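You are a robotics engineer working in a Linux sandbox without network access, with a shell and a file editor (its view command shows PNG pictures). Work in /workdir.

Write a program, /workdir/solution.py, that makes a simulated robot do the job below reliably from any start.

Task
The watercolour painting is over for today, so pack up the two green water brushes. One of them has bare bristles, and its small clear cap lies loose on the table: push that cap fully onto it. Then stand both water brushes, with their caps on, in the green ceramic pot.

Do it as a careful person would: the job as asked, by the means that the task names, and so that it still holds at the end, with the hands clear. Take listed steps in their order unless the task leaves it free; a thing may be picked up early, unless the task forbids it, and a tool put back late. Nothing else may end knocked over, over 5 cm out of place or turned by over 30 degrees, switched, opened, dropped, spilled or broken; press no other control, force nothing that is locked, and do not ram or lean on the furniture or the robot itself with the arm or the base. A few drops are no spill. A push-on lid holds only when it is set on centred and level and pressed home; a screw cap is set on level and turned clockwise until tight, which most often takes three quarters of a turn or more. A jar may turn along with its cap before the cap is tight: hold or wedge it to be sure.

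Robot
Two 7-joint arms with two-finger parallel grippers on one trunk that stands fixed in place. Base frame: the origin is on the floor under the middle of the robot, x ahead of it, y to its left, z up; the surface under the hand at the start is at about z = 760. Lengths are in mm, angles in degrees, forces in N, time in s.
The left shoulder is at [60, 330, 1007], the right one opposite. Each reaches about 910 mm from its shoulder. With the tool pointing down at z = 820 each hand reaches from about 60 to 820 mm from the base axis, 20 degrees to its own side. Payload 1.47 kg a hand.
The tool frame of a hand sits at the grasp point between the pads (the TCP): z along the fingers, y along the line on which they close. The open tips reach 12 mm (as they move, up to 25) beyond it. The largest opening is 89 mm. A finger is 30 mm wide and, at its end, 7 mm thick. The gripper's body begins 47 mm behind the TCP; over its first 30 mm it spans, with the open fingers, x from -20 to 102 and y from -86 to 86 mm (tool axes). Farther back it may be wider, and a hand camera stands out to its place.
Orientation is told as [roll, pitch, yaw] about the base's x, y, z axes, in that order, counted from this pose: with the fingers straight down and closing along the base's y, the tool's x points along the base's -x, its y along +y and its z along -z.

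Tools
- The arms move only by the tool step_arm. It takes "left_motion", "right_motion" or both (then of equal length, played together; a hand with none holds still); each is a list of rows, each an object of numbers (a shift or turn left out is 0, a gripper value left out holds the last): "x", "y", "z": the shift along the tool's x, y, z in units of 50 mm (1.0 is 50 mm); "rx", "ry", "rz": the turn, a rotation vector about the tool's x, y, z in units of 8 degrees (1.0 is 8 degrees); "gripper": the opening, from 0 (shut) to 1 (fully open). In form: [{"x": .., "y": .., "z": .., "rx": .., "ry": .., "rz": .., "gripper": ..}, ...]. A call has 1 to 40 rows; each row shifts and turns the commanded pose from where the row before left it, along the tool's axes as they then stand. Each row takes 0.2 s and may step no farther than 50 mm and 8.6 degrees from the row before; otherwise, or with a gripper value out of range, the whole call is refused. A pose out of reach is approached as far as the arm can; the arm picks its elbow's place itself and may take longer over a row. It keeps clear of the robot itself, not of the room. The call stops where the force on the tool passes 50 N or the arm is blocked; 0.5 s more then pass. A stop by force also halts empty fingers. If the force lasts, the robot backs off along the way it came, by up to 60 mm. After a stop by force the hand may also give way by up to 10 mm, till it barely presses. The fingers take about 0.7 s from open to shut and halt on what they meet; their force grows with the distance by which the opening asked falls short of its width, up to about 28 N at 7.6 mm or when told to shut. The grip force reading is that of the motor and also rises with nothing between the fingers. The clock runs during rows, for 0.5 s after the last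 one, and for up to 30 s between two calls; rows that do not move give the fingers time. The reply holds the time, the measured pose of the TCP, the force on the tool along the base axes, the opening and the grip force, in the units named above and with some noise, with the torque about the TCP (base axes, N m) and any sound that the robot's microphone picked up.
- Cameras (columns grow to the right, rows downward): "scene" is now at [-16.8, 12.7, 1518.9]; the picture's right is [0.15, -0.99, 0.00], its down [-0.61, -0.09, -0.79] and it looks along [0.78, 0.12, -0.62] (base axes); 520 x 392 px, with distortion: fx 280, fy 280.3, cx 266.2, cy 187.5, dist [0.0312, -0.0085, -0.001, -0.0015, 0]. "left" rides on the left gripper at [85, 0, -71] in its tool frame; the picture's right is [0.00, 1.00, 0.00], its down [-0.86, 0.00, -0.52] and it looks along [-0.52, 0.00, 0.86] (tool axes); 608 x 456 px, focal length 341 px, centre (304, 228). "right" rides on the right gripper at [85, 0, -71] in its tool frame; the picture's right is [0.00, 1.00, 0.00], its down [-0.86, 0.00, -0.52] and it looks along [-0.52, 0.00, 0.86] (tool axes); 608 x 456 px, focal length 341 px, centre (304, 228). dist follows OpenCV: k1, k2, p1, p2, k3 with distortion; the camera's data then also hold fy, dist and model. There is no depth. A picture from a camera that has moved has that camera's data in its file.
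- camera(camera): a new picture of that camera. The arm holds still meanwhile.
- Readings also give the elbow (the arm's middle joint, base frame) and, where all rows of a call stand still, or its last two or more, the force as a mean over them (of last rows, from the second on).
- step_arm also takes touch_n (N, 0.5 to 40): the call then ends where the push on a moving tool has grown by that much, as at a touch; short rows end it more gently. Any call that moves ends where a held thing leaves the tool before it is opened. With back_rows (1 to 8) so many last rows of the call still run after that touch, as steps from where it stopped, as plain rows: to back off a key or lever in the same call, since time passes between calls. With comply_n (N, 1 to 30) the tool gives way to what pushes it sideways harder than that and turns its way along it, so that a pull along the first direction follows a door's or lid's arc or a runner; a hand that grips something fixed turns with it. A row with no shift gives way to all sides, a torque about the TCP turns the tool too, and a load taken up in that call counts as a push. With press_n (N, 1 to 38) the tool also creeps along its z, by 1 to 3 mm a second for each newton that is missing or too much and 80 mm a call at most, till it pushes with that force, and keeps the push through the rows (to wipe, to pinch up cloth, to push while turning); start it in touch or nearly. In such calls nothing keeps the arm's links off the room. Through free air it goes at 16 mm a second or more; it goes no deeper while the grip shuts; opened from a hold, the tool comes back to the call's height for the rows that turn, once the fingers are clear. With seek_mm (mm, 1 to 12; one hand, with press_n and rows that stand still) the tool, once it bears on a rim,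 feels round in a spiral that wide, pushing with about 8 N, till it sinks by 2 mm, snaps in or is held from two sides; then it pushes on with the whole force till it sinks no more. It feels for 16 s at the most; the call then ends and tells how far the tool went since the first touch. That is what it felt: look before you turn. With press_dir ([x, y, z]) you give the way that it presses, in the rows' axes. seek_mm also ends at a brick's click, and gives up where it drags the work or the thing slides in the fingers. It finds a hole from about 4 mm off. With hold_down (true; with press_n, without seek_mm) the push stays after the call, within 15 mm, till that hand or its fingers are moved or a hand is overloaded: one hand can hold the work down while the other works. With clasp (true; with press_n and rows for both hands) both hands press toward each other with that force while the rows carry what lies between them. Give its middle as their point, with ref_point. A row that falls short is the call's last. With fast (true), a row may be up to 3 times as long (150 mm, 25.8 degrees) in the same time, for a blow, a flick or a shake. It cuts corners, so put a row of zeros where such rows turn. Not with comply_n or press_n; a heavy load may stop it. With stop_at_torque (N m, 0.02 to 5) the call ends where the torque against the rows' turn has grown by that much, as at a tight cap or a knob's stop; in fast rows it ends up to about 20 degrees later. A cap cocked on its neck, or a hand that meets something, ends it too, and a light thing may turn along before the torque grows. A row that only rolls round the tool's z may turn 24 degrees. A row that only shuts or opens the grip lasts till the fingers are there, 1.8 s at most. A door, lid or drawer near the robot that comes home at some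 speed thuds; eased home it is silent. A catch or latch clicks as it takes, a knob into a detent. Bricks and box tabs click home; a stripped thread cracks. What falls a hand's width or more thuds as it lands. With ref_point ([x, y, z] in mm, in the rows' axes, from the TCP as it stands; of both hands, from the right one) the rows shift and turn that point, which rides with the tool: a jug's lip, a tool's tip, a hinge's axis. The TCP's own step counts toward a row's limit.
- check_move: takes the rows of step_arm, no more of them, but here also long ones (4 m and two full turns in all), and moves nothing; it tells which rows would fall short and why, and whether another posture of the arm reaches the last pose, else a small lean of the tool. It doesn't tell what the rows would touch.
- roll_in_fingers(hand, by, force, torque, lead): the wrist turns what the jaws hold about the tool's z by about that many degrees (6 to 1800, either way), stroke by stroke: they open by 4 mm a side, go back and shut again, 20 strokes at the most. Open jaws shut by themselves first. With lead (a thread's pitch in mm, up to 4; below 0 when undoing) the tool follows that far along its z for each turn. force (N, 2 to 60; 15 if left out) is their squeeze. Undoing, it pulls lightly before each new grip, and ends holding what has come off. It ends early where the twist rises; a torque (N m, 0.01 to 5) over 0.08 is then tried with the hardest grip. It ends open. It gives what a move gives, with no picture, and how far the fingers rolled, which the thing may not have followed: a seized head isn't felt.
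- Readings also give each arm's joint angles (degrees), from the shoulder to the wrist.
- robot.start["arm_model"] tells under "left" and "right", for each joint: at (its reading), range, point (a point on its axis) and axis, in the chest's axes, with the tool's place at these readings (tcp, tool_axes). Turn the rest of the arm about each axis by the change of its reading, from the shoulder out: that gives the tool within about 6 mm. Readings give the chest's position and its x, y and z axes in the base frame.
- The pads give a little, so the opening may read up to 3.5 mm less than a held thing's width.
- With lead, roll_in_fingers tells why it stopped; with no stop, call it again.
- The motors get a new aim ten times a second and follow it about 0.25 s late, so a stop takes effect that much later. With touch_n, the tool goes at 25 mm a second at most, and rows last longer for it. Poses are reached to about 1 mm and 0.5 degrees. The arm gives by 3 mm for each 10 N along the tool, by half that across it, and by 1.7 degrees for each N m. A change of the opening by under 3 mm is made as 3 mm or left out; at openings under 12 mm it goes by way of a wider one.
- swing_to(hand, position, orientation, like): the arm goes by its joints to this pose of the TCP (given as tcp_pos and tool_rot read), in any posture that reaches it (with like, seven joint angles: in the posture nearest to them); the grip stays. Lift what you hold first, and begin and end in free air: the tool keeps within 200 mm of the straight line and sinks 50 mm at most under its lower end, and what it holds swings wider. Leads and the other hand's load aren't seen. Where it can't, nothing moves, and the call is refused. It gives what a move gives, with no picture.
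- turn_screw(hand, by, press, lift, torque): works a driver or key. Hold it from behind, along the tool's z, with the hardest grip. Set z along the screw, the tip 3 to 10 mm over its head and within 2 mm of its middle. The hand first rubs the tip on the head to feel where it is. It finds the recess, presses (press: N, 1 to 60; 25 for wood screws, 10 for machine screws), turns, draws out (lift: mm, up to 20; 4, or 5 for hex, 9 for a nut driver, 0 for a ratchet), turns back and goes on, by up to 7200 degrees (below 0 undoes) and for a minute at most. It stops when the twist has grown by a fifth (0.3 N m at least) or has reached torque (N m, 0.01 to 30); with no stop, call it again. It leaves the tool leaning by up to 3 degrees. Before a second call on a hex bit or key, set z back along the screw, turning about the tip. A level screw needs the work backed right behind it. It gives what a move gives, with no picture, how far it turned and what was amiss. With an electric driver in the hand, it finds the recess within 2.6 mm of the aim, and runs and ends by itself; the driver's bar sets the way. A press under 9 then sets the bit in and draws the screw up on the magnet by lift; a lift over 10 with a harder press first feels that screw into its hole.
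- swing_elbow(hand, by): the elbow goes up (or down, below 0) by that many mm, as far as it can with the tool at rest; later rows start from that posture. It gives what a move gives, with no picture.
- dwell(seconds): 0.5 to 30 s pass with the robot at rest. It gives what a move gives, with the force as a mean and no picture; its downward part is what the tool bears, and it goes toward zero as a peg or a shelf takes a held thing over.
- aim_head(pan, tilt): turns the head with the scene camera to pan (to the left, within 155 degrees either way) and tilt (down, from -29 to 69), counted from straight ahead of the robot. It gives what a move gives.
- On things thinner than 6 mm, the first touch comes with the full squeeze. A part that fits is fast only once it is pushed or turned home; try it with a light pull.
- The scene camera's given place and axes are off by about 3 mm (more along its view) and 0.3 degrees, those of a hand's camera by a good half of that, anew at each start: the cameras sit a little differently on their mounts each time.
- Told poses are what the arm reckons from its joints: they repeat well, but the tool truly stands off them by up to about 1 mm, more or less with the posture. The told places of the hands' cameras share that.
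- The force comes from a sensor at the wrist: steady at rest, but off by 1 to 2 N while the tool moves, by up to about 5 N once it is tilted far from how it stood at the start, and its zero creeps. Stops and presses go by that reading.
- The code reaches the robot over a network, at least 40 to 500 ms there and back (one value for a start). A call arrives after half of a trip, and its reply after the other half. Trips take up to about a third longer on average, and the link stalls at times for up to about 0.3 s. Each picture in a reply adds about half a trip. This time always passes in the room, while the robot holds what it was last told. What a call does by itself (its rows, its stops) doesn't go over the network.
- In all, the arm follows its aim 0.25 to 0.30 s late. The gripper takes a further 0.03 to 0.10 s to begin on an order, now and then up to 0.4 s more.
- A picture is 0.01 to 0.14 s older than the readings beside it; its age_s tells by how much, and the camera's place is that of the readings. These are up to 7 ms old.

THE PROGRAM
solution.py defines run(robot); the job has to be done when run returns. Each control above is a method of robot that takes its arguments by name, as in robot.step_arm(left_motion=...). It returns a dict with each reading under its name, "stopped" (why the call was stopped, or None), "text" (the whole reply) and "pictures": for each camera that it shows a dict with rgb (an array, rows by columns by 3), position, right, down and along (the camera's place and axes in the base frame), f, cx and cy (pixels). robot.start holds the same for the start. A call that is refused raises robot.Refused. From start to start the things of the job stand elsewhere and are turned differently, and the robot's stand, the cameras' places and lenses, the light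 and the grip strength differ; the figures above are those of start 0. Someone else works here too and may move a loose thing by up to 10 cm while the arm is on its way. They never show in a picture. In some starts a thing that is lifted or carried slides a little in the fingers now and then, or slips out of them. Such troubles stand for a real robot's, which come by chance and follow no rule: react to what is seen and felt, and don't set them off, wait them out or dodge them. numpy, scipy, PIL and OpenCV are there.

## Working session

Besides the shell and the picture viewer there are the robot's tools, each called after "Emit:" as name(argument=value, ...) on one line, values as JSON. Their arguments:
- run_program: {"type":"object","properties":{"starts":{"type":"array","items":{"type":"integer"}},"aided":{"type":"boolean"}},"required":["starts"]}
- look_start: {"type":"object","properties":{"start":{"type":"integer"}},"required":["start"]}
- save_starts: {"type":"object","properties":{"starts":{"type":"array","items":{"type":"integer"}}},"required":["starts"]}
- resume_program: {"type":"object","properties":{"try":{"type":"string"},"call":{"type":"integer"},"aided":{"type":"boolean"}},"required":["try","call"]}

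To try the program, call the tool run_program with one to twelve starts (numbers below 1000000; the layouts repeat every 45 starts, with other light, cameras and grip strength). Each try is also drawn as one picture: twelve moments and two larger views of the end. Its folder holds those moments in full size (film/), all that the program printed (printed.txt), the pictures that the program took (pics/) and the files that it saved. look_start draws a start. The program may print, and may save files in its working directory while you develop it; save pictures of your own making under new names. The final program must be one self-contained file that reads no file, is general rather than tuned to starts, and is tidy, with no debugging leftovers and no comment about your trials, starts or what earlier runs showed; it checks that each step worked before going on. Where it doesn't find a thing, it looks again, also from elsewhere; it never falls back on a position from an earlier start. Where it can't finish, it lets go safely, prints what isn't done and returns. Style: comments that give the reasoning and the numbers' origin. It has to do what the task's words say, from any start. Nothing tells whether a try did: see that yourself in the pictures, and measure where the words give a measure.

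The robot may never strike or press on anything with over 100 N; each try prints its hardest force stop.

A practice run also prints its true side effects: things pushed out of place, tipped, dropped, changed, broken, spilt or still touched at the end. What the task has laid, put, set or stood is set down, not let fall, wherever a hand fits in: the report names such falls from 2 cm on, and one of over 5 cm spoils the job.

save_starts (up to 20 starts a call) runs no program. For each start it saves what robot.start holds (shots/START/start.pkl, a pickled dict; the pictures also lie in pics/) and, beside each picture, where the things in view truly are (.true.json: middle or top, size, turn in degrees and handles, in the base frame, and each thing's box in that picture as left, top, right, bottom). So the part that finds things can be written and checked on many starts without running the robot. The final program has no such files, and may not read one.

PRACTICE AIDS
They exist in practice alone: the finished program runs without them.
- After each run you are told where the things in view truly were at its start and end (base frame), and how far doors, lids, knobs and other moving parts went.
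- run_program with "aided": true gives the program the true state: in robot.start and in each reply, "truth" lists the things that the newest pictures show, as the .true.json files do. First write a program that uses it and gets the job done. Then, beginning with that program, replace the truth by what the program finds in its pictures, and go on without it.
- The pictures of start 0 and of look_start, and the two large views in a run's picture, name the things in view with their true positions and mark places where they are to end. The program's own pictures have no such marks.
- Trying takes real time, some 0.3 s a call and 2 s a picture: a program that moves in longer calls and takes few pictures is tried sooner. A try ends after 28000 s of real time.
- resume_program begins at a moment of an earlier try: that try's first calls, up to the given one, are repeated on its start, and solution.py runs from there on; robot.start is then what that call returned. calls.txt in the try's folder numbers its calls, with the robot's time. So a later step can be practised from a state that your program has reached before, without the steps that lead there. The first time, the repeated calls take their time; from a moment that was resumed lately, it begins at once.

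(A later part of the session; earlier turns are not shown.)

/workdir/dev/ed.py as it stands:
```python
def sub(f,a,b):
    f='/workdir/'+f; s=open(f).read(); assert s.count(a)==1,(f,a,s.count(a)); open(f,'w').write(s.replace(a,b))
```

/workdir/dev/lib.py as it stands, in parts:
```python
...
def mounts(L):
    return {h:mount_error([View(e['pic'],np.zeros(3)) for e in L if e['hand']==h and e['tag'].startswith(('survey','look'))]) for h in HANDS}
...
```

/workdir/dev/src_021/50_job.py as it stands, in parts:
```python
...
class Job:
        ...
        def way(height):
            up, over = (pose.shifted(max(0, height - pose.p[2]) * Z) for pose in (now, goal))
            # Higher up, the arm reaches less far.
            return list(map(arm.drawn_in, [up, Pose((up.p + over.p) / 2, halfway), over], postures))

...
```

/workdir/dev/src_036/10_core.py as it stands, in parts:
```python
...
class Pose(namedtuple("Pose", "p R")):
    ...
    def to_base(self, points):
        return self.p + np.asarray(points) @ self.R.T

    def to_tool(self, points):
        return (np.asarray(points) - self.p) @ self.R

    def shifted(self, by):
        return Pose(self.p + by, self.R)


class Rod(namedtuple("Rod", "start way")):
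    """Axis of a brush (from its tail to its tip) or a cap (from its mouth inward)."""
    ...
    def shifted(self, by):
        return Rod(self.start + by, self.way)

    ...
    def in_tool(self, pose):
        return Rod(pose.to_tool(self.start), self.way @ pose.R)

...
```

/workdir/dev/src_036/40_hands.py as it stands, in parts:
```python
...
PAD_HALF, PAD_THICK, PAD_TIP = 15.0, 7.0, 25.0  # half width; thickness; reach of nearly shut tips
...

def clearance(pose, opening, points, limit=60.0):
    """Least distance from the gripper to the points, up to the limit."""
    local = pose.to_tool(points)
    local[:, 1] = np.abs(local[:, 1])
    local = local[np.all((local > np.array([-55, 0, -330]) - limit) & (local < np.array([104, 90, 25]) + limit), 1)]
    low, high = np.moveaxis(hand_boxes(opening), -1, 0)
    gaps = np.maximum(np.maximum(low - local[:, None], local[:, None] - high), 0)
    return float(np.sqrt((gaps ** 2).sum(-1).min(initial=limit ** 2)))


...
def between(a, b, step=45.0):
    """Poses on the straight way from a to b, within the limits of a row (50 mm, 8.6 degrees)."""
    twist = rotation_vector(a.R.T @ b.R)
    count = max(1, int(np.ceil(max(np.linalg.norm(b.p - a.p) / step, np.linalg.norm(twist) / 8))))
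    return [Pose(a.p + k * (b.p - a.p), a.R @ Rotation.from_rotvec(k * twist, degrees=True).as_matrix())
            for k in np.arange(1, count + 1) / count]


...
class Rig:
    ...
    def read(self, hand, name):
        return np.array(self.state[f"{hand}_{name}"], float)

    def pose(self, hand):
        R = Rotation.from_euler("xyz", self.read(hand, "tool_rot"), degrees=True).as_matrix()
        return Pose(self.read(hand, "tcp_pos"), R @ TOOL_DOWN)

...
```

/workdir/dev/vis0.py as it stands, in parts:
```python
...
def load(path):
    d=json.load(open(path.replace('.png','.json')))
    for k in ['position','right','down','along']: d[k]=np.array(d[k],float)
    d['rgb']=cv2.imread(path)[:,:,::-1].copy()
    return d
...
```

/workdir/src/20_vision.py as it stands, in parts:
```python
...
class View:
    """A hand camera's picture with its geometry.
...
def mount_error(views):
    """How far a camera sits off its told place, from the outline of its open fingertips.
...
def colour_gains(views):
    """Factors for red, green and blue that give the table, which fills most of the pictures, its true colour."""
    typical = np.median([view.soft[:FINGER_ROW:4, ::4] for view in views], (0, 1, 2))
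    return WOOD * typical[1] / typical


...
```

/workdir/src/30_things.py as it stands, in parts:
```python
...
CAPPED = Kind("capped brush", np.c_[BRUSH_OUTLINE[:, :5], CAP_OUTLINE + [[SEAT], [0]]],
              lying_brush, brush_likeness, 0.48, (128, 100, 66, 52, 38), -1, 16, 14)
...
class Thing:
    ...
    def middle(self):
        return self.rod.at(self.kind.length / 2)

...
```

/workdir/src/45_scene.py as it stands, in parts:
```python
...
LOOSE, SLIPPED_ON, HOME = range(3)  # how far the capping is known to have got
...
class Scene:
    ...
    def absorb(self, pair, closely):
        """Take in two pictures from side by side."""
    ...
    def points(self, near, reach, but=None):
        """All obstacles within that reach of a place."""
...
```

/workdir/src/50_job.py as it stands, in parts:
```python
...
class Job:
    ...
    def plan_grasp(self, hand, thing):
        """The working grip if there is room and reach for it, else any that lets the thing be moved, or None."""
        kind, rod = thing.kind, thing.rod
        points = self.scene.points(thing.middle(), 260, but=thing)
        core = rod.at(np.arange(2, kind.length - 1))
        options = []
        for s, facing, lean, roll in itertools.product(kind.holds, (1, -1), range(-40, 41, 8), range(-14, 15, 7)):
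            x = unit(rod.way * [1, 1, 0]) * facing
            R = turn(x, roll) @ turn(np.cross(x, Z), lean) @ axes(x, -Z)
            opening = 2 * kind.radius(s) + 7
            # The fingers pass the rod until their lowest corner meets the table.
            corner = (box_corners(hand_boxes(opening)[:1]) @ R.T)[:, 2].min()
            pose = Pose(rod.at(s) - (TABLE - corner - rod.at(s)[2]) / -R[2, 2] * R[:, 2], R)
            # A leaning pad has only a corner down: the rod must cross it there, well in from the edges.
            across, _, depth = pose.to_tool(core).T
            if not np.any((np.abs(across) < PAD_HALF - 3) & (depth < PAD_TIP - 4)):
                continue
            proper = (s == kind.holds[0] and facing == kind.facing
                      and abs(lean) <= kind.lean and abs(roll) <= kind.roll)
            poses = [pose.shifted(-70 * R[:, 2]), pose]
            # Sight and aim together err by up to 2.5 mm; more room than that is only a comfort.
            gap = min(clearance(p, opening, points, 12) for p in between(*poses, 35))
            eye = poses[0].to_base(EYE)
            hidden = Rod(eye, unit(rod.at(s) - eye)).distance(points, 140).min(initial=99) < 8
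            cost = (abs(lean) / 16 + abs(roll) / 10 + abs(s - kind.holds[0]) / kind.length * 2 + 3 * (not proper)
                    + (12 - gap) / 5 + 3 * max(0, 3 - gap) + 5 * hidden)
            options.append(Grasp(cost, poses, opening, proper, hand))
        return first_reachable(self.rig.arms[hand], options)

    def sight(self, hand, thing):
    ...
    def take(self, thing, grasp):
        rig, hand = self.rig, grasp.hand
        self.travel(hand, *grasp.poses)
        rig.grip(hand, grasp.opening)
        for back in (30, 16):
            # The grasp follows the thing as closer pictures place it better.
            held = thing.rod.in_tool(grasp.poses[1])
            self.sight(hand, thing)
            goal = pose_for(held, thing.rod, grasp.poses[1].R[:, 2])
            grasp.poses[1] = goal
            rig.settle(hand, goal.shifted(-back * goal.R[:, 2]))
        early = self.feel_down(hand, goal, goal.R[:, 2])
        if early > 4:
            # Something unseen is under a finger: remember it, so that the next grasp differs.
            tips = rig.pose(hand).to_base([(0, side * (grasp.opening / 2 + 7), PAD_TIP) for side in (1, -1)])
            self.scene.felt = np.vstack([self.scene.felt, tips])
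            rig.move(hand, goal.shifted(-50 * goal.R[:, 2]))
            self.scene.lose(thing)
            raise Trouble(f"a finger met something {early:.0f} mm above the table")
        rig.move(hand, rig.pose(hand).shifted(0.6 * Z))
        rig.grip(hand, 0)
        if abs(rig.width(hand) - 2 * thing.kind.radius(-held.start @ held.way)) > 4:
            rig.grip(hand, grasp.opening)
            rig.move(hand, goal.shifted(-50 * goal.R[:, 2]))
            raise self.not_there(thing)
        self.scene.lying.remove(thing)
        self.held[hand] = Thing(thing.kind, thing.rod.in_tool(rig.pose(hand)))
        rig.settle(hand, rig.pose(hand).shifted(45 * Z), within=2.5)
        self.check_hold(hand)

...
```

```bash
cd /workdir; cat src/20_vision.py
```

```text
# ----------------------------------------------------------------- pictures

# The hand camera in its tool frame, from the robot's description.
EYE = np.array([85.0, 0.0, -70.0])
LENS = np.array([[0, 1, 0], [-0.856, 0, -0.517], [-0.517, 0, 0.856]]).T  # right, down, along
FINGER_ROW = 272  # open fingers reach up to about this row of the picture
WOOD = np.array([1.14, 1.0, 0.93])  # the table's red, green and blue to a camera without a cast


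def blur(image, sigma):
    return cv2.GaussianBlur(image, (0, 0), sigma)


def sample(image, pixels):
    """The image's values at any array of pixels, which OpenCV takes only as a block of limited height."""
    count = pixels.size // 2
    block = np.zeros((count // 512 + 1, 512, 2), np.float32)
    block.reshape(-1, 2)[:count] = pixels.reshape(-1, 2)
    values = cv2.remap(image, block, None, cv2.INTER_LINEAR).reshape(-1, *image.shape[2:])
    return values[:count].reshape(pixels.shape[:-1] + image.shape[2:])


def best_fit(score, spread, first=1500):
    """Numbers near zero with the highest score, and that score.

    Each round draws its trials round the best of the round before
    (the cross-entropy method); the first round covers the whole spread.
    """
    random = np.random.default_rng(0)
    spread = np.array(spread, float)
    trials = random.uniform(-spread, spread, (first, len(spread)))
    trials[0] = 0
    for _ in range(9):
        values = score(trials)
        elite = trials[np.argsort(-values)[:16]]
        covariance = np.cov(elite.T) + np.diag((spread / 300) ** 2)
        drawn = random.multivariate_normal(np.zeros(len(spread)), covariance, 288)
        trials = np.vstack([elite, np.tile(elite, (18, 1)) + 0.6 * drawn])
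    return elite[0], float(values.max())


class View:
    """A hand camera's picture with its geometry.

    The mount is the camera's error of place in the tool frame; the gains take out its colour cast.
    """

    def __init__(self, picture, mount, gains):
        self.picture, self.rgb = picture, np.asarray(picture["rgb"])
        # The blur evens out grain and the differing sharpness of the cameras; the limit keeps overexposed paper white.
        self.soft = np.minimum(blur(self.rgb.astype(np.float32), 0.8) * gains, 255 * gains.min()).astype(np.float32)
        self.line_maps = {}
        self.R = np.stack([picture[k] for k in ("right", "down", "along")], 1).astype(float)
        R = self.R @ LENS.T
        self.tool = Pose(np.array(picture["position"]) - R @ EYE, R)
        self.eye = self.tool.to_base(EYE + mount)
        self.f = float(picture["f"])
        # OpenCV counts from the middle of the first pixel, the robot from its corner.
        self.centre = np.array([picture["cx"], picture["cy"]]) - 0.5

    def within(self, pose):
        """The same picture, told in the frame of a tool."""
        view = copy.copy(self)
        view.eye, view.R = pose.to_tool(self.eye), pose.R.T @ self.R
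        return view

    def without(self, rod, outline):
        """The same picture with a thing of this outline painted out."""
        view = copy.copy(self)
        view.soft = self.soft.copy()
        for s in np.arange(0, outline[0, -1], 2.0):
            radius = np.interp(s, *outline) / self.pixel(rod.at(s)) + 1
            cv2.circle(view.soft, self.project(rod.at(s)).round().astype(int).tolist(), round(radius), (30, 30, 30), -1)
        return view

    def project(self, points):
        d = (points - self.eye) @ self.R
        return self.centre + self.f * d[..., :2] / np.maximum(d[..., 2:], 1.0)

    def colours(self, points):
        return sample(self.soft, self.project(points))

    def lines(self, width):
        """Above 0 on thin pale lines of about this half width in pixels, below 0 on dark ones."""
        width = round(width * 4) / 4
        if width not in self.line_maps:
            blue = self.rgb[..., 2].astype(np.float32)
            self.line_maps[width] = blur(blue, width) - blur(blue, 2.5 * width)
        return self.line_maps[width]

    def pixel(self, point):
        """Millimetres that a pixel covers at this point."""
        return float((point - self.eye) @ self.R[:, 2]) / self.f

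    def shows(self, points, last_row=FINGER_ROW):
        column, row = np.moveaxis(self.project(points), -1, 0)
        return (column > 2) & (column < self.rgb.shape[1] - 3) & (row > 2) & (row < last_row)

    def onto_level(self, pixels, z):
        d = (np.asarray(pixels, float) - self.centre) / self.f
        rays = np.concatenate([d, np.ones_like(d[..., :1])], -1) @ self.R.T
        return self.eye + rays * (z - self.eye[2]) / rays[..., 2:]


def mount_error(views):
    """How far a camera sits off its told place, from the outline of its open fingertips.

    The fingers stay black while the table passes behind them, so the brightest
    value of each pixel over several pictures gives a clean outline.
    """
    view = views[0].within(views[0].tool)
    brightest = np.max([v.soft.max(2) for v in views], 0)
    # Four edges of a fully open pad: two ends of each, and the way out of the pad.
    edges = np.array([[(15.2, 47, 11.2), (15.2, 50.5, 11.2), (0, 0, 1)],
                      [(15.2, 51.4, 10), (15.2, 51.4, 4), (0, 1, 0)],
                      [(12, 44.4, 10.7), (-12, 44.4, 10.7), (0, -0.7, 0.7)],
                      [(-13.8, 44.4, 8), (-13.8, 44.4, -9), (0, -1, 0)]])
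    edges = np.vstack([edges, edges * [1, -1, 1]])
    points = np.linspace(edges[:, 0], edges[:, 1], 6).reshape(-1, 3)
    out = 0.6 * np.tile(edges[:, 2], (6, 1))

    def score(errors):
        outer, inner = (sample(brightest, view.project(points + k * out - errors[:, None])) for k in (1, -1))
        return np.tanh((outer - inner) / 100).mean(1)

    return best_fit(score, [5, 5, 5])[0]


def colour_gains(views):
    """Factors for red, green and blue that give the table, which fills most of the pictures, its true colour."""
    typical = np.median([view.soft[:FINGER_ROW:4, ::4] for view in views], (0, 1, 2))
    return WOOD * typical[1] / typical


def table_grid(a, b):
    """Points a millimetre apart on the table in picture a; its rows run from camera a toward camera b."""
    along = unit((b.eye - a.eye) * [1, 1, 0])
    across = np.cross(along, Z)
    width = a.rgb.shape[1]
    corners = a.onto_level([(0, 0), (width, 0), (0, FINGER_ROW), (width, FINGER_ROW)], TABLE)
    u, w = corners @ along, corners @ across
    # The 64 mm more at each end of a row are for the stereo matcher, which leaves those strips out.
    return (np.arange(u.min() - 64, u.max() + 64)[None, :, None] * along
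            + np.arange(w.min(), w.max())[:, None, None] * across + TABLE * Z)


def relief(a, b):
    """Points of the table and of what stands on it, from two pictures taken side by side.

    Both are redrawn on the table's plane; there a thing of height h
    is offset between them by base * h / (height of the cameras - h).
    """
    grid, base = table_grid(a, b), np.linalg.norm((b.eye - a.eye)[:2])
    along, across = grid[0, 1] - grid[0, 0], grid[1, 0] - grid[0, 0]

    def evened(view):
        """Exposure and glare differ between the two, so each is scaled by its own local brightness."""
        image = view.rgb.astype(np.float32)
        image *= 150 / (blur(image.mean(-1, keepdims=True), 10)[..., None] + 25)
        return sample(np.minimum(image, 255).astype(np.uint8), view.project(grid))

    # The range reaches down to the floor, or else the floor would be matched wrongly.
    matcher = cv2.StereoSGBM_create(-64, 128, 5, P1=600, P2=3000, disp12MaxDiff=1, uniquenessRatio=12,
                                    speckleWindowSize=80, speckleRange=1, mode=cv2.STEREO_SGBM_MODE_HH4)
    offset = matcher.compute(evened(a), evened(b)).astype(np.float32) / 16
    # Matching fattens near things by half its window; erosion takes that back, and specks too.
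    offset = np.where(offset < -16, np.nan, cv2.erode(np.where(offset < -16, 99, offset), np.ones((3, 3))))
    grid, offset = grid[::2, ::2], offset[::2, ::2]
    points = grid + (a.eye - grid) * (offset / (base + offset))[..., None]
    # Near the edge of either picture the true match may lie outside it.
    inside = (a.shows(grid - 4 * along) & b.shows(grid + 4 * along) & b.shows(grid - 24 * along)
              & a.shows(grid + 8 * across) & a.shows(grid - 8 * across))
    points = points[inside & np.isfinite(offset)]
    return points[b.shows(points)]


def mismatch(a, b, grid):
    """Two maps from 0 to 1 over the grid: where the pictures differ in fine detail, and where a solid thing is.

    Grain, paint and drawings are flat and look the same to both cameras. Clear plastic
    bends them and glints differently for each, but leaves their broad colour as it is.
    """
    def fine(image):
        return image[..., 2] - blur(image[..., 2], 3)

    seen = a.shows(grid) & b.shows(grid)
    first, second = a.colours(grid), b.colours(grid)
    # The told places of the cameras leave up to a millimetre, which the faint grain of the wood takes out.
    calm = seen & (blur(np.abs(fine(first)) + np.abs(fine(second)), 3) < 12)
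    right, down = cv2.phaseCorrelate(*(np.tanh(fine(image) / 6) * calm for image in (first, second)))[0]
    if np.hypot(right, down) < 4:
        second = b.colours(grid + right * (grid[0, 1] - grid[0, 0]) + down * (grid[1, 0] - grid[0, 0]))
    second *= np.median(first[seen]) / np.median(second[seen])  # the exposure differs from picture to picture
    differ = np.abs(fine(first) - fine(second))
    noise = np.median(differ[seen]) + 0.01
    # Strong flat edges never cancel fully, so a quarter of their strength is let pass.
    differ -= noise + 0.25 * np.minimum(np.abs(fine(first)), np.abs(fine(second)))
    colour = blur(first - second, 2)
    colour = np.abs(colour - blur(colour, 15)).max(-1)
    darker = np.minimum(blur(first, 1.5).max(-1), blur(second, 1.5).max(-1))
    return np.tanh(np.maximum(differ, 0) / (4 * noise)), np.clip(np.maximum(colour / 30 - 0.5, 2 - darker / 35), 0, 1)
```

```bash
cd /workdir; sed -n 298,347p src/30_things.py; cat > dev/o455.py <<'E'
import sys,json,glob; sys.path.insert(0,'/workdir/dev')
import pickle
for _f in sorted(glob.glob('/workdir/src/*.py')): exec(compile(open(_f).read(),_f,'exec'))
from PIL import Image
np.set_printoptions(suppress=True,precision=1,linewidth=170)
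P='/workdir/runs/037_start455/pics/'
def pic(n):
    f=glob.glob(P+'%03d_*.json'%n)[0]; d=json.load(open(f)); d['rgb']=np.array(Image.open(f[:-4]+'png').convert('RGB')); return d
class R: start=pickle.load(open('/workdir/shots/0/start.pkl','rb'))
j=Job(R); rig=j.rig
for h,ns in (('left',(4,7,11,14,17,21)),('right',(26,29,32,36,39,43))):
    vs=[View(pic(n),np.zeros(3),np.ones(3)) for n in ns]
    rig.mounts[h],rig.gains[h]=mount_error(vs),colour_gains(vs)
    for a,b in zip(ns[::2],ns[1::2]): j.scene.absorb([View(pic(n),rig.mounts[h],rig.gains[h]) for n in (a,b)],False)
j.scene.lying=[]; j.scene.cap_state=HOME
for ns in ((323,326),(329,332)):
    j.scene.absorb([View(pic(n),rig.mounts['left'],rig.gains['left']) for n in ns],ns[0]==329)
print([(t.kind.name,t.rod) for t in j.scene.lying], j.scene.pot)
pickle.dump(dict(clutter=j.scene.clutter,wood=j.scene.wood,pot=j.scene.pot,rod=tuple(j.scene.lying[-1].rod),mounts=rig.mounts,gains=rig.gains),open('/workdir/dev/s455.pkl','wb'))
E
python3 dev/o455.py
cat > dev/o455b.py <<'E'
import sys,json,glob,pickle
for _f in sorted(glob.glob('/workdir/src/*.py')): exec(compile(open(_f).read(),_f,'exec'))
np.set_printoptions(suppress=True,precision=1,linewidth=170)
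class R: start=pickle.load(open('/workdir/shots/0/start.pkl','rb'))
j=Job(R); d=pickle.load(open('/workdir/dev/s455.pkl','rb')); s=j.scene
s.clutter,s.wood,s.pot=d['clutter'],d['wood'],d['pot']; t=Thing(CAPPED,Rod(*d['rod']),True); s.lying=[t]
_fr=first_reachable
def first_reachable(arm,options,*a,**k):
    best={}
    for o in sorted(options,key=lambda o:o.cost):
        h=t.rod.in_tool(o.poses[1]); ss=round(-h.start@h.way/6)*6; best.setdefault((ss,h.way[0]>0),o)
    for key,o in sorted(best.items()): print('  ',key,round(o.cost,1),o.poses[1].R[:,2]*10,'gap',round(min(clearance(p,o.opening,s.points(t.middle(),260,but=t),12) for p in between(*o.poses,35)),1))
    return _fr(arm,options,*a,**k)
for k in range(3):
    g=j.plan_grasp('left',t); h=t.rod.in_tool(g.poses[1]); print('chosen',round(g.cost,1),round(-h.start@h.way),g.poses[1].R[:,2]*10)
    at=g.poses[1].shifted(-6*g.poses[1].R[:,2])
    s.felt=np.vstack([s.felt,at.to_base([(0, side * (g.opening / 2 + 7), PAD_TIP) for side in (1, -1)])])
E
python3 dev/o455b.py
```

```text
    return found


@dataclass(frozen=True, eq=False)
class Kind:
    """What the job needs to know of a cap, a bare brush or a capped one."""
    name: str
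    outline: np.ndarray
    lying: object  # its rod when it lies on the table
    likeness: object
    least: float  # the likeness from which a close picture is taken to show it
    holds: tuple  # places s for the middle of the pads; the first is the one to work with
    facing: int  # 1 if the hand's camera is then on the side of growing s
    lean: float  # degrees that the working grip may lean along the thing
    roll: float  # and round it

    @property
    def length(self):
        return self.outline[0, -1]

    def radius(self, s):
        """The greatest under pads that are centred at s."""
        return np.interp(s + np.linspace(-15, 15, 7), *self.outline).max()


# The cap is held with its mouth flush with the pads' edge, so that its widest part bears
# and the pads keep off the brush's collar. The bare brush is held on its belly, where the push
# wedges it tighter. A capped brush is held by its cap, the only part that stays above
# the pot's rim. Each time the camera is on the side where the work is.
CAP = Kind("cap", CAP_OUTLINE, lying_cap, cap_likeness, 0.33, (15.5, 10, 6, 2, 19, 24, 29), -1, 0, 0)
BARE = Kind("bare brush", BRUSH_OUTLINE, lying_brush, brush_likeness, 0.48, (66, 52, 38, 100), 1, 8, 7)
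CAPPED = Kind("capped brush", np.c_[BRUSH_OUTLINE[:, :5], CAP_OUTLINE + [[SEAT], [0]]],
              lying_brush, brush_likeness, 0.48, (128, 100, 66, 52, 38), -1, 16, 14)


@dataclass(eq=False)
class Thing:
    kind: Kind
    rod: Rod  # in the base frame; in the tool's while it is held
    seen_closely: bool = False
    paleness: float = RINGED  # of a brush's seat

    def middle(self):
        return self.rod.at(self.kind.length / 2)

    def surface(self):
        s = np.arange(0, self.kind.length + 1, 3.0)
        frame = axes(self.rod.way, np.cross(self.rod.way, [1, 2, 3]))
        ring = heading(np.arange(0, 360, 45.0))[:, :2] @ frame[:, 1:].T
        return (self.rod.at(s)[:, None] + np.interp(s, *self.kind.outline)[:, None, None] * ring).reshape(-1, 3)Traceback (most recent call last):
  File "/workdir/dev/o455.py", line 3, in <module>
    for _f in sorted(glob.glob('/workdir/src/*.py')): exec(compile(open(_f).read(),_f,'exec'))
                                                           ~~~~~~~^^^^^^^^^^^^^^^^^^^^^^^^^^^
  File "/workdir/src/60_cap.py", line 4
    def cap_pose(self, cap_hand, holder, gap, back=0.0):
IndentationError: unexpected indent
Traceback (most recent call last):
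  File "/workdir/dev/o455b.py", line 2, in <module>
    for _f in sorted(glob.glob('/workdir/src/*.py')): exec(compile(open(_f).read(),_f,'exec'))
                                                           ~~~~~~~^^^^^^^^^^^^^^^^^^^^^^^^^^^
  File "/workdir/src/60_cap.py", line 4
    def cap_pose(self, cap_hand, holder, gap, back=0.0):
IndentationError: unexpected indent
```

```bash
cd /workdir; sed -i "s#^for _f in sorted(glob.glob('/workdir/src/\*.py')).*#exec(compile(''.join(open(f).read() for f in sorted(glob.glob('/workdir/src/*.py'))),'sol','exec'))#" dev/o455.py dev/o455b.py; python3 dev/o455.py && python3 dev/o455b.py
```

```text
[('capped brush', Rod(start=array([750.6, 195.3, 764.4]), way=array([-1. ,  0.2,  0.1])))] [ 564.8 -179.6  860. ]
   (18, np.False_) 18.1 [-6.3  1.2 -7.7] gap 0.0
   (18, np.True_) 18.1 [-6.3  1.2 -7.7] gap 0.0
   (24, np.False_) 17.6 [-5.2  1.  -8.5] gap 0.0
   (24, np.True_) 17.6 [-5.2  1.  -8.5] gap 0.0
   (30, np.False_) 16.6 [-2.7  0.5 -9.6] gap 0.0
   (30, np.True_) 16.6 [-2.7  0.5 -9.6] gap 0.0
   (36, np.False_) 15.6 [  0.   0. -10.] gap 0.0
   (36, np.True_) 15.6 [  0.   0. -10.] gap 0.0
   (42, np.False_) 16.1 [ 1.4 -0.3 -9.9] gap 0.0
   (42, np.True_) 16.1 [ 1.4 -0.3 -9.9] gap 0.0
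   (48, np.False_) 15.9 [-1.4  0.3 -9.9] gap 0.0
   (48, np.True_) 15.9 [-1.4  0.3 -9.9] gap 0.0
   (54, np.False_) 15.4 [  0.   0. -10.] gap 0.0
   (54, np.True_) 15.4 [  0.   0. -10.] gap 0.0
   (60, np.False_) 16.2 [-2.7  0.5 -9.6] gap 0.0
   (60, np.True_) 16.2 [-2.7  0.5 -9.6] gap 0.0
   (66, np.False_) 15.2 [  0.   0. -10.] gap 0.0
   (66, np.True_) 15.2 [  0.   0. -10.] gap 0.0
   (72, np.False_) 15.7 [ 1.4 -0.3 -9.9] gap 0.0
   (72, np.True_) 15.7 [ 1.4 -0.3 -9.9] gap 0.0
   (78, np.False_) 16.7 [ 4.  -0.8 -9.1] gap 0.0
   (78, np.True_) 16.7 [ 4.  -0.8 -9.1] gap 0.0
   (84, np.False_) 17.3 [-6.3  1.2 -7.7] gap 0.0
   (84, np.True_) 17.3 [-6.3  1.2 -7.7] gap 0.0
   (90, np.False_) 16.3 [-4.   0.8 -9.1] gap 0.0
   (90, np.True_) 16.3 [-4.   0.8 -9.1] gap 0.0
   (96, np.False_) 15.3 [-1.4  0.3 -9.9] gap 0.0
   (96, np.True_) 15.3 [-1.4  0.3 -9.9] gap 0.0
   (102, np.False_) 14.8 [  0.   0. -10.] gap 0.0
   (102, np.True_) 14.8 [  0.   0. -10.] gap 0.0
   (108, np.False_) 15.8 [ 2.7 -0.5 -9.6] gap 0.0
   (108, np.True_) 15.8 [ 2.7 -0.5 -9.6] gap 0.0
   (114, np.False_) 13.5 [ 5.6  1.  -8.2] gap 1.4
   (114, np.True_) 13.5 [ 5.6  1.  -8.2] gap 1.4
   (120, np.False_) 8.9 [ 6.7  0.6 -7.4] gap 3.6
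   (120, np.True_) 8.9 [ 6.7  0.6 -7.4] gap 3.6
   (126, np.False_) 11.4 [  0.   0. -10.] gap 0.0
   (126, np.True_) 14.4 [  0.   0. -10.] gap 0.0
   (132, np.False_) 2.0 [ 2.7 -0.5 -9.6] gap 6.8
   (132, np.True_) 5.0 [ 2.7 -0.5 -9.6] gap 6.8
   (138, np.False_) 2.9 [ 3.2  1.8 -9.3] gap 9.6
   (138, np.True_) 5.1 [ 4.  -0.8 -9.1] gap 8.8
   (144, np.False_) 5.7 [ 6.3 -1.2 -7.7] gap 11.2
   (144, np.True_) 5.7 [ 6.3 -1.2 -7.7] gap 11.2
   (150, np.False_) 6.9 [ 6.7  0.6 -7.4] gap 12.0
   (150, np.True_) 6.9 [ 6.7  0.6 -7.4] gap 12.0
chosen 2.0 134 [ 2.7 -0.5 -9.6]
   (18, np.False_) 18.1 [-6.3  1.2 -7.7] gap 0.0
   (18, np.True_) 18.1 [-6.3  1.2 -7.7] gap 0.0
   (24, np.False_) 17.6 [-5.2  1.  -8.5] gap 0.0
   (24, np.True_) 17.6 [-5.2  1.  -8.5] gap 0.0
   (30, np.False_) 16.6 [-2.7  0.5 -9.6] gap 0.0
   (30, np.True_) 16.6 [-2.7  0.5 -9.6] gap 0.0
   (36, np.False_) 15.6 [  0.   0. -10.] gap 0.0
   (36, np.True_) 15.6 [  0.   0. -10.] gap 0.0
   (42, np.False_) 16.1 [ 1.4 -0.3 -9.9] gap 0.0
   (42, np.True_) 16.1 [ 1.4 -0.3 -9.9] gap 0.0
   (48, np.False_) 15.9 [-1.4  0.3 -9.9] gap 0.0
   (48, np.True_) 15.9 [-1.4  0.3 -9.9] gap 0.0
   (54, np.False_) 15.4 [  0.   0. -10.] gap 0.0
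   (54, np.True_) 15.4 [  0.   0. -10.] gap 0.0
   (60, np.False_) 16.2 [-2.7  0.5 -9.6] gap 0.0
   (60, np.True_) 16.2 [-2.7  0.5 -9.6] gap 0.0
   (66, np.False_) 15.2 [  0.   0. -10.] gap 0.0
   (66, np.True_) 15.2 [  0.   0. -10.] gap 0.0
   (72, np.False_) 15.7 [ 1.4 -0.3 -9.9] gap 0.0
   (72, np.True_) 15.7 [ 1.4 -0.3 -9.9] gap 0.0
   (78, np.False_) 16.7 [ 4.  -0.8 -9.1] gap 0.0
   (78, np.True_) 16.7 [ 4.  -0.8 -9.1] gap 0.0
   (84, np.False_) 17.3 [-6.3  1.2 -7.7] gap 0.0
   (84, np.True_) 17.3 [-6.3  1.2 -7.7] gap 0.0
   (90, np.False_) 16.3 [-4.   0.8 -9.1] gap 0.0
   (90, np.True_) 16.3 [-4.   0.8 -9.1] gap 0.0
   (96, np.False_) 15.3 [-1.4  0.3 -9.9] gap 0.0
   (96, np.True_) 15.3 [-1.4  0.3 -9.9] gap 0.0
   (102, np.False_) 14.8 [  0.   0. -10.] gap 0.0
   (102, np.True_) 14.8 [  0.   0. -10.] gap 0.0
   (108, np.False_) 15.8 [ 2.7 -0.5 -9.6] gap 0.0
   (108, np.True_) 15.8 [ 2.7 -0.5 -9.6] gap 0.0
   (114, np.False_) 13.5 [ 5.6  1.  -8.2] gap 1.4
   (114, np.True_) 13.5 [ 5.6  1.  -8.2] gap 1.4
   (120, np.False_) 9.0 [ 6.7  0.6 -7.4] gap 3.3
   (120, np.True_) 9.0 [ 6.7  0.6 -7.4] gap 3.3
   (126, np.False_) 11.4 [  0.   0. -10.] gap 0.0
   (126, np.True_) 14.4 [  0.   0. -10.] gap 0.0
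   (132, np.False_) 11.9 [ 1.4 -0.3 -9.9] gap 0.0
   (132, np.True_) 14.9 [ 1.4 -0.3 -9.9] gap 0.0
   (138, np.False_) 13.8 [ 2.3 -2.8 -9.3] gap 0.0
   (138, np.True_) 15.9 [ 4.  -0.8 -9.1] gap 0.0
   (144, np.False_) 16.7 [ 6.5 -0.3 -7.6] gap 0.3
   (144, np.True_) 16.7 [ 6.5 -0.3 -7.6] gap 0.3
   (150, np.False_) 14.6 [ 6.7  0.6 -7.4] gap 1.2
   (150, np.True_) 14.6 [ 6.7  0.6 -7.4] gap 1.2
chosen 11.4 129 [  0.   0. -10.]
   (18, np.False_) 18.1 [-6.3  1.2 -7.7] gap 0.0
   (18, np.True_) 18.1 [-6.3  1.2 -7.7] gap 0.0
   (24, np.False_) 17.6 [-5.2  1.  -8.5] gap 0.0
   (24, np.True_) 17.6 [-5.2  1.  -8.5] gap 0.0
   (30, np.False_) 16.6 [-2.7  0.5 -9.6] gap 0.0
   (30, np.True_) 16.6 [-2.7  0.5 -9.6] gap 0.0
   (36, np.False_) 15.6 [  0.   0. -10.] gap 0.0
   (36, np.True_) 15.6 [  0.   0. -10.] gap 0.0
   (42, np.False_) 16.1 [ 1.4 -0.3 -9.9] gap 0.0
   (42, np.True_) 16.1 [ 1.4 -0.3 -9.9] gap 0.0
   (48, np.False_) 15.9 [-1.4  0.3 -9.9] gap 0.0
   (48, np.True_) 15.9 [-1.4  0.3 -9.9] gap 0.0
   (54, np.False_) 15.4 [  0.   0. -10.] gap 0.0
   (54, np.True_) 15.4 [  0.   0. -10.] gap 0.0
   (60, np.False_) 16.2 [-2.7  0.5 -9.6] gap 0.0
   (60, np.True_) 16.2 [-2.7  0.5 -9.6] gap 0.0
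   (66, np.False_) 15.2 [  0.   0. -10.] gap 0.0
   (66, np.True_) 15.2 [  0.   0. -10.] gap 0.0
   (72, np.False_) 15.7 [ 1.4 -0.3 -9.9] gap 0.0
   (72, np.True_) 15.7 [ 1.4 -0.3 -9.9] gap 0.0
   (78, np.False_) 16.7 [ 4.  -0.8 -9.1] gap 0.0
   (78, np.True_) 16.7 [ 4.  -0.8 -9.1] gap 0.0
   (84, np.False_) 17.3 [-6.3  1.2 -7.7] gap 0.0
   (84, np.True_) 17.3 [-6.3  1.2 -7.7] gap 0.0
   (90, np.False_) 16.3 [-4.   0.8 -9.1] gap 0.0
   (90, np.True_) 16.3 [-4.   0.8 -9.1] gap 0.0
   (96, np.False_) 15.3 [-1.4  0.3 -9.9] gap 0.0
   (96, np.True_) 15.3 [-1.4  0.3 -9.9] gap 0.0
   (102, np.False_) 14.8 [  0.   0. -10.] gap 0.0
   (102, np.True_) 14.8 [  0.   0. -10.] gap 0.0
   (108, np.False_) 15.8 [ 2.7 -0.5 -9.6] gap 0.0
   (108, np.True_) 15.8 [ 2.7 -0.5 -9.6] gap 0.0
   (114, np.False_) 13.5 [ 5.6  1.  -8.2] gap 1.4
   (114, np.True_) 13.5 [ 5.6  1.  -8.2] gap 1.4
   (120, np.False_) 9.0 [ 6.7  0.6 -7.4] gap 3.3
   (120, np.True_) 9.0 [ 6.7  0.6 -7.4] gap 3.3
   (126, np.False_) 11.4 [  0.   0. -10.] gap 0.0
   (126, np.True_) 14.4 [  0.   0. -10.] gap 0.0
   (132, np.False_) 11.9 [ 1.4 -0.3 -9.9] gap 0.0
   (132, np.True_) 14.9 [ 1.4 -0.3 -9.9] gap 0.0
   (138, np.False_) 13.8 [ 2.3 -2.8 -9.3] gap 0.0
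   (138, np.True_) 15.9 [ 4.  -0.8 -9.1] gap 0.0
   (144, np.False_) 16.7 [ 6.5 -0.3 -7.6] gap 0.3
   (144, np.True_) 16.7 [ 6.5 -0.3 -7.6] gap 0.3
   (150, np.False_) 14.6 [ 6.7  0.6 -7.4] gap 1.2
   (150, np.True_) 14.6 [ 6.7  0.6 -7.4] gap 1.2
chosen 11.4 129 [  0.   0. -10.]
```

```bash
cd /workdir; cp -r src dev/src_037; cat > /tmp/e1.py <<'E'
import sys; sys.path.insert(0,'/workdir/dev')
from ed import sub
sub('src/40_hands.py','''def clearance(pose, opening, points, limit=60.0):
    """Least distance from the gripper to the points, up to the limit."""
    local''','''def distances(pose, opening, points, limit):
    """How far the points are from the gripper; most of those beyond the limit are left out."""
    local''')
sub('src/40_hands.py','''    return float(np.sqrt((gaps ** 2).sum(-1).min(initial=limit ** 2)))
''','''    return np.sqrt((gaps ** 2).sum(-1).min(-1))


def clearance(pose, opening, points, limit=60.0):
    """Least distance from the gripper to the points, up to the limit."""
    return float(distances(pose, opening, points, limit).min(initial=limit))


def between_pads(pose, thing):
    """Whether its axis runs between the pads, well in from their edges."""
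    across, _, depth = pose.to_tool(thing.rod.at(np.arange(2, thing.kind.length - 1))).T
    return np.any((np.abs(across) < PAD_HALF - 3) & (depth < PAD_TIP - 4))
''')
sub('src/50_job.py','''        core = rod.at(np.arange(2, kind.length - 1))
''','')
sub('src/50_job.py','''            # A leaning pad has only a corner down: the rod must cross it there, well in from the edges.
            across, _, depth = pose.to_tool(core).T
            if not np.any((np.abs(across) < PAD_HALF - 3) & (depth < PAD_TIP - 4)):
                continue
            proper = (s == kind.holds[0] and facing == kind.facing
                      and abs(lean) <= kind.lean and abs(roll) <= kind.roll)
            poses = [pose.shifted(-70 * R[:, 2]), pose]
            # Sight and aim together err by up to 2.5 mm; more room than that is only a comfort.
            gap = min(clearance(p, opening, points, 12) for p in between(*poses, 35))
''','''            poses = [pose.shifted(-70 * R[:, 2]), pose]
            near = np.concatenate([distances(p, opening, points, 12) for p in between(*poses, 35)])
            # Sight and aim together err by up to 2.5 mm; more room than that is only a comfort.
            # A few points in the way may be mismatches, but a dozen are a real thing.
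            gap, in_the_way = near.min(initial=12), np.sum(near < 1)
            if in_the_way > 12 or not between_pads(pose, thing):
                continue
            proper = (s == kind.holds[0] and facing == kind.facing
                      and abs(lean) <= kind.lean and abs(roll) <= kind.roll)
''')
sub('src/50_job.py','''+ (12 - gap) / 5 + 3 * max(0, 3 - gap) + 5 * hidden)''','''+ (12 - gap) / 5 + 3 * max(0, 3 - gap) + in_the_way / 2 + 5 * hidden)''')
sub('src/50_job.py','''        if early > 4:
            # Something unseen is under a finger: remember it, so that the next grasp differs.
            tips = rig.pose(hand).to_base([(0, side * (grasp.opening / 2 + 7), PAD_TIP) for side in (1, -1)])
            self.scene.felt = np.vstack([self.scene.felt, tips])
''','''        # A finger may come down on something too low to be seen, like a cord, and still reach deep enough.
        if early > 4 and not between_pads(rig.pose(hand), thing):
            # Ten points mark the fingertips' places: the same grasp gets dearer, and after a second miss is ruled out.
            tips = itertools.product(range(-12, 13, 6), np.array([1, -1]) * (grasp.opening + PAD_THICK) / 2, [PAD_TIP])
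            self.scene.felt = np.vstack([self.scene.felt, rig.pose(hand).to_base(list(tips))])
''')
sub('src/30_things.py','(66, 52, 38, 100), 1, 8, 7)','(66, 52, 38, 24, 12, 100), 1, 8, 7)')
sub('src/30_things.py','(128, 100, 66, 52, 38), -1, 16, 14)','(128, 142, 114, 100, 66, 52, 38, 24, 12), -1, 16, 14)')
E
python3 /tmp/e1.py; sed -i 's/^    s.felt=.*/    s.felt=np.vstack([s.felt,at.to_base(list(itertools.product(range(-12, 13, 6), np.array([1, -1]) * (g.opening + PAD_THICK) \/ 2, [PAD_TIP])))])/; s/range(3):/range(6):/; s/^    for key,o in sorted(best.items())/    for key,o in sorted(best.items()) if QUIET==0 else ():\n       /; s/^_fr=first/QUIET=0\n_fr=first/' dev/o455b.py; sed -i 's/^       : print/        if key[1]==False: print/' dev/o455b.py; sed -i "s/^    g=j.plan_grasp('left',t);/    t0=time.time(); g=j.plan_grasp('left',t); print(time.time()-t0); QUIET=1;/; s/^import sys,/import time,sys,/" dev/o455b.py; python3 dev/o455b.py
```

```text
   (12, np.False_) 21.4 [  0.   0. -10.] gap 0.0
   (18, np.False_) 21.4 [ 1.4 -0.3 -9.9] gap 0.0
   (24, np.False_) 22.4 [ 4.  -0.8 -9.1] gap 0.0
   (48, np.False_) 22.7 [-6.3  1.2 -7.7] gap 0.0
   (54, np.False_) 21.7 [-5.2  1.  -8.5] gap 0.0
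   (60, np.False_) 20.4 [-2.5  1.7 -9.5] gap 0.0
   (114, np.False_) 13.5 [ 5.6  1.  -8.2] gap 1.4
   (120, np.False_) 8.8 [ 3.2  1.8 -9.3] gap 2.6
   (126, np.False_) 7.0 [ 5.2 -1.  -8.5] gap 3.0
   (132, np.False_) 2.0 [ 2.7 -0.5 -9.6] gap 6.8
   (138, np.False_) 2.9 [ 3.2  1.8 -9.3] gap 9.6
   (144, np.False_) 3.8 [ 1.4 -0.3 -9.9] gap 11.5
   (150, np.False_) 4.2 [ 2.7 -0.5 -9.6] gap 12.0
   (156, np.False_) 5.2 [ 5.2 -1.  -8.5] gap 12.0
   (162, np.False_) 7.1 [ 6.  -3.  -7.4] gap 12.0
10.90291690826416
chosen 2.0 134 [ 2.7 -0.5 -9.6]
9.555168390274048
chosen 8.8 156 [ 5.6  1.  -8.2]
9.71383786201477
chosen 17.3 135 [ 2.3 -2.8 -9.3]
10.07397198677063
chosen 21.4 16 [ 1.4 -0.3 -9.9]
10.373188972473145
chosen 22.1 53 [ 0.2  1.2 -9.9]
9.630712032318115
chosen 21.7 112 [ 4.4  1.4 -8.9]
```

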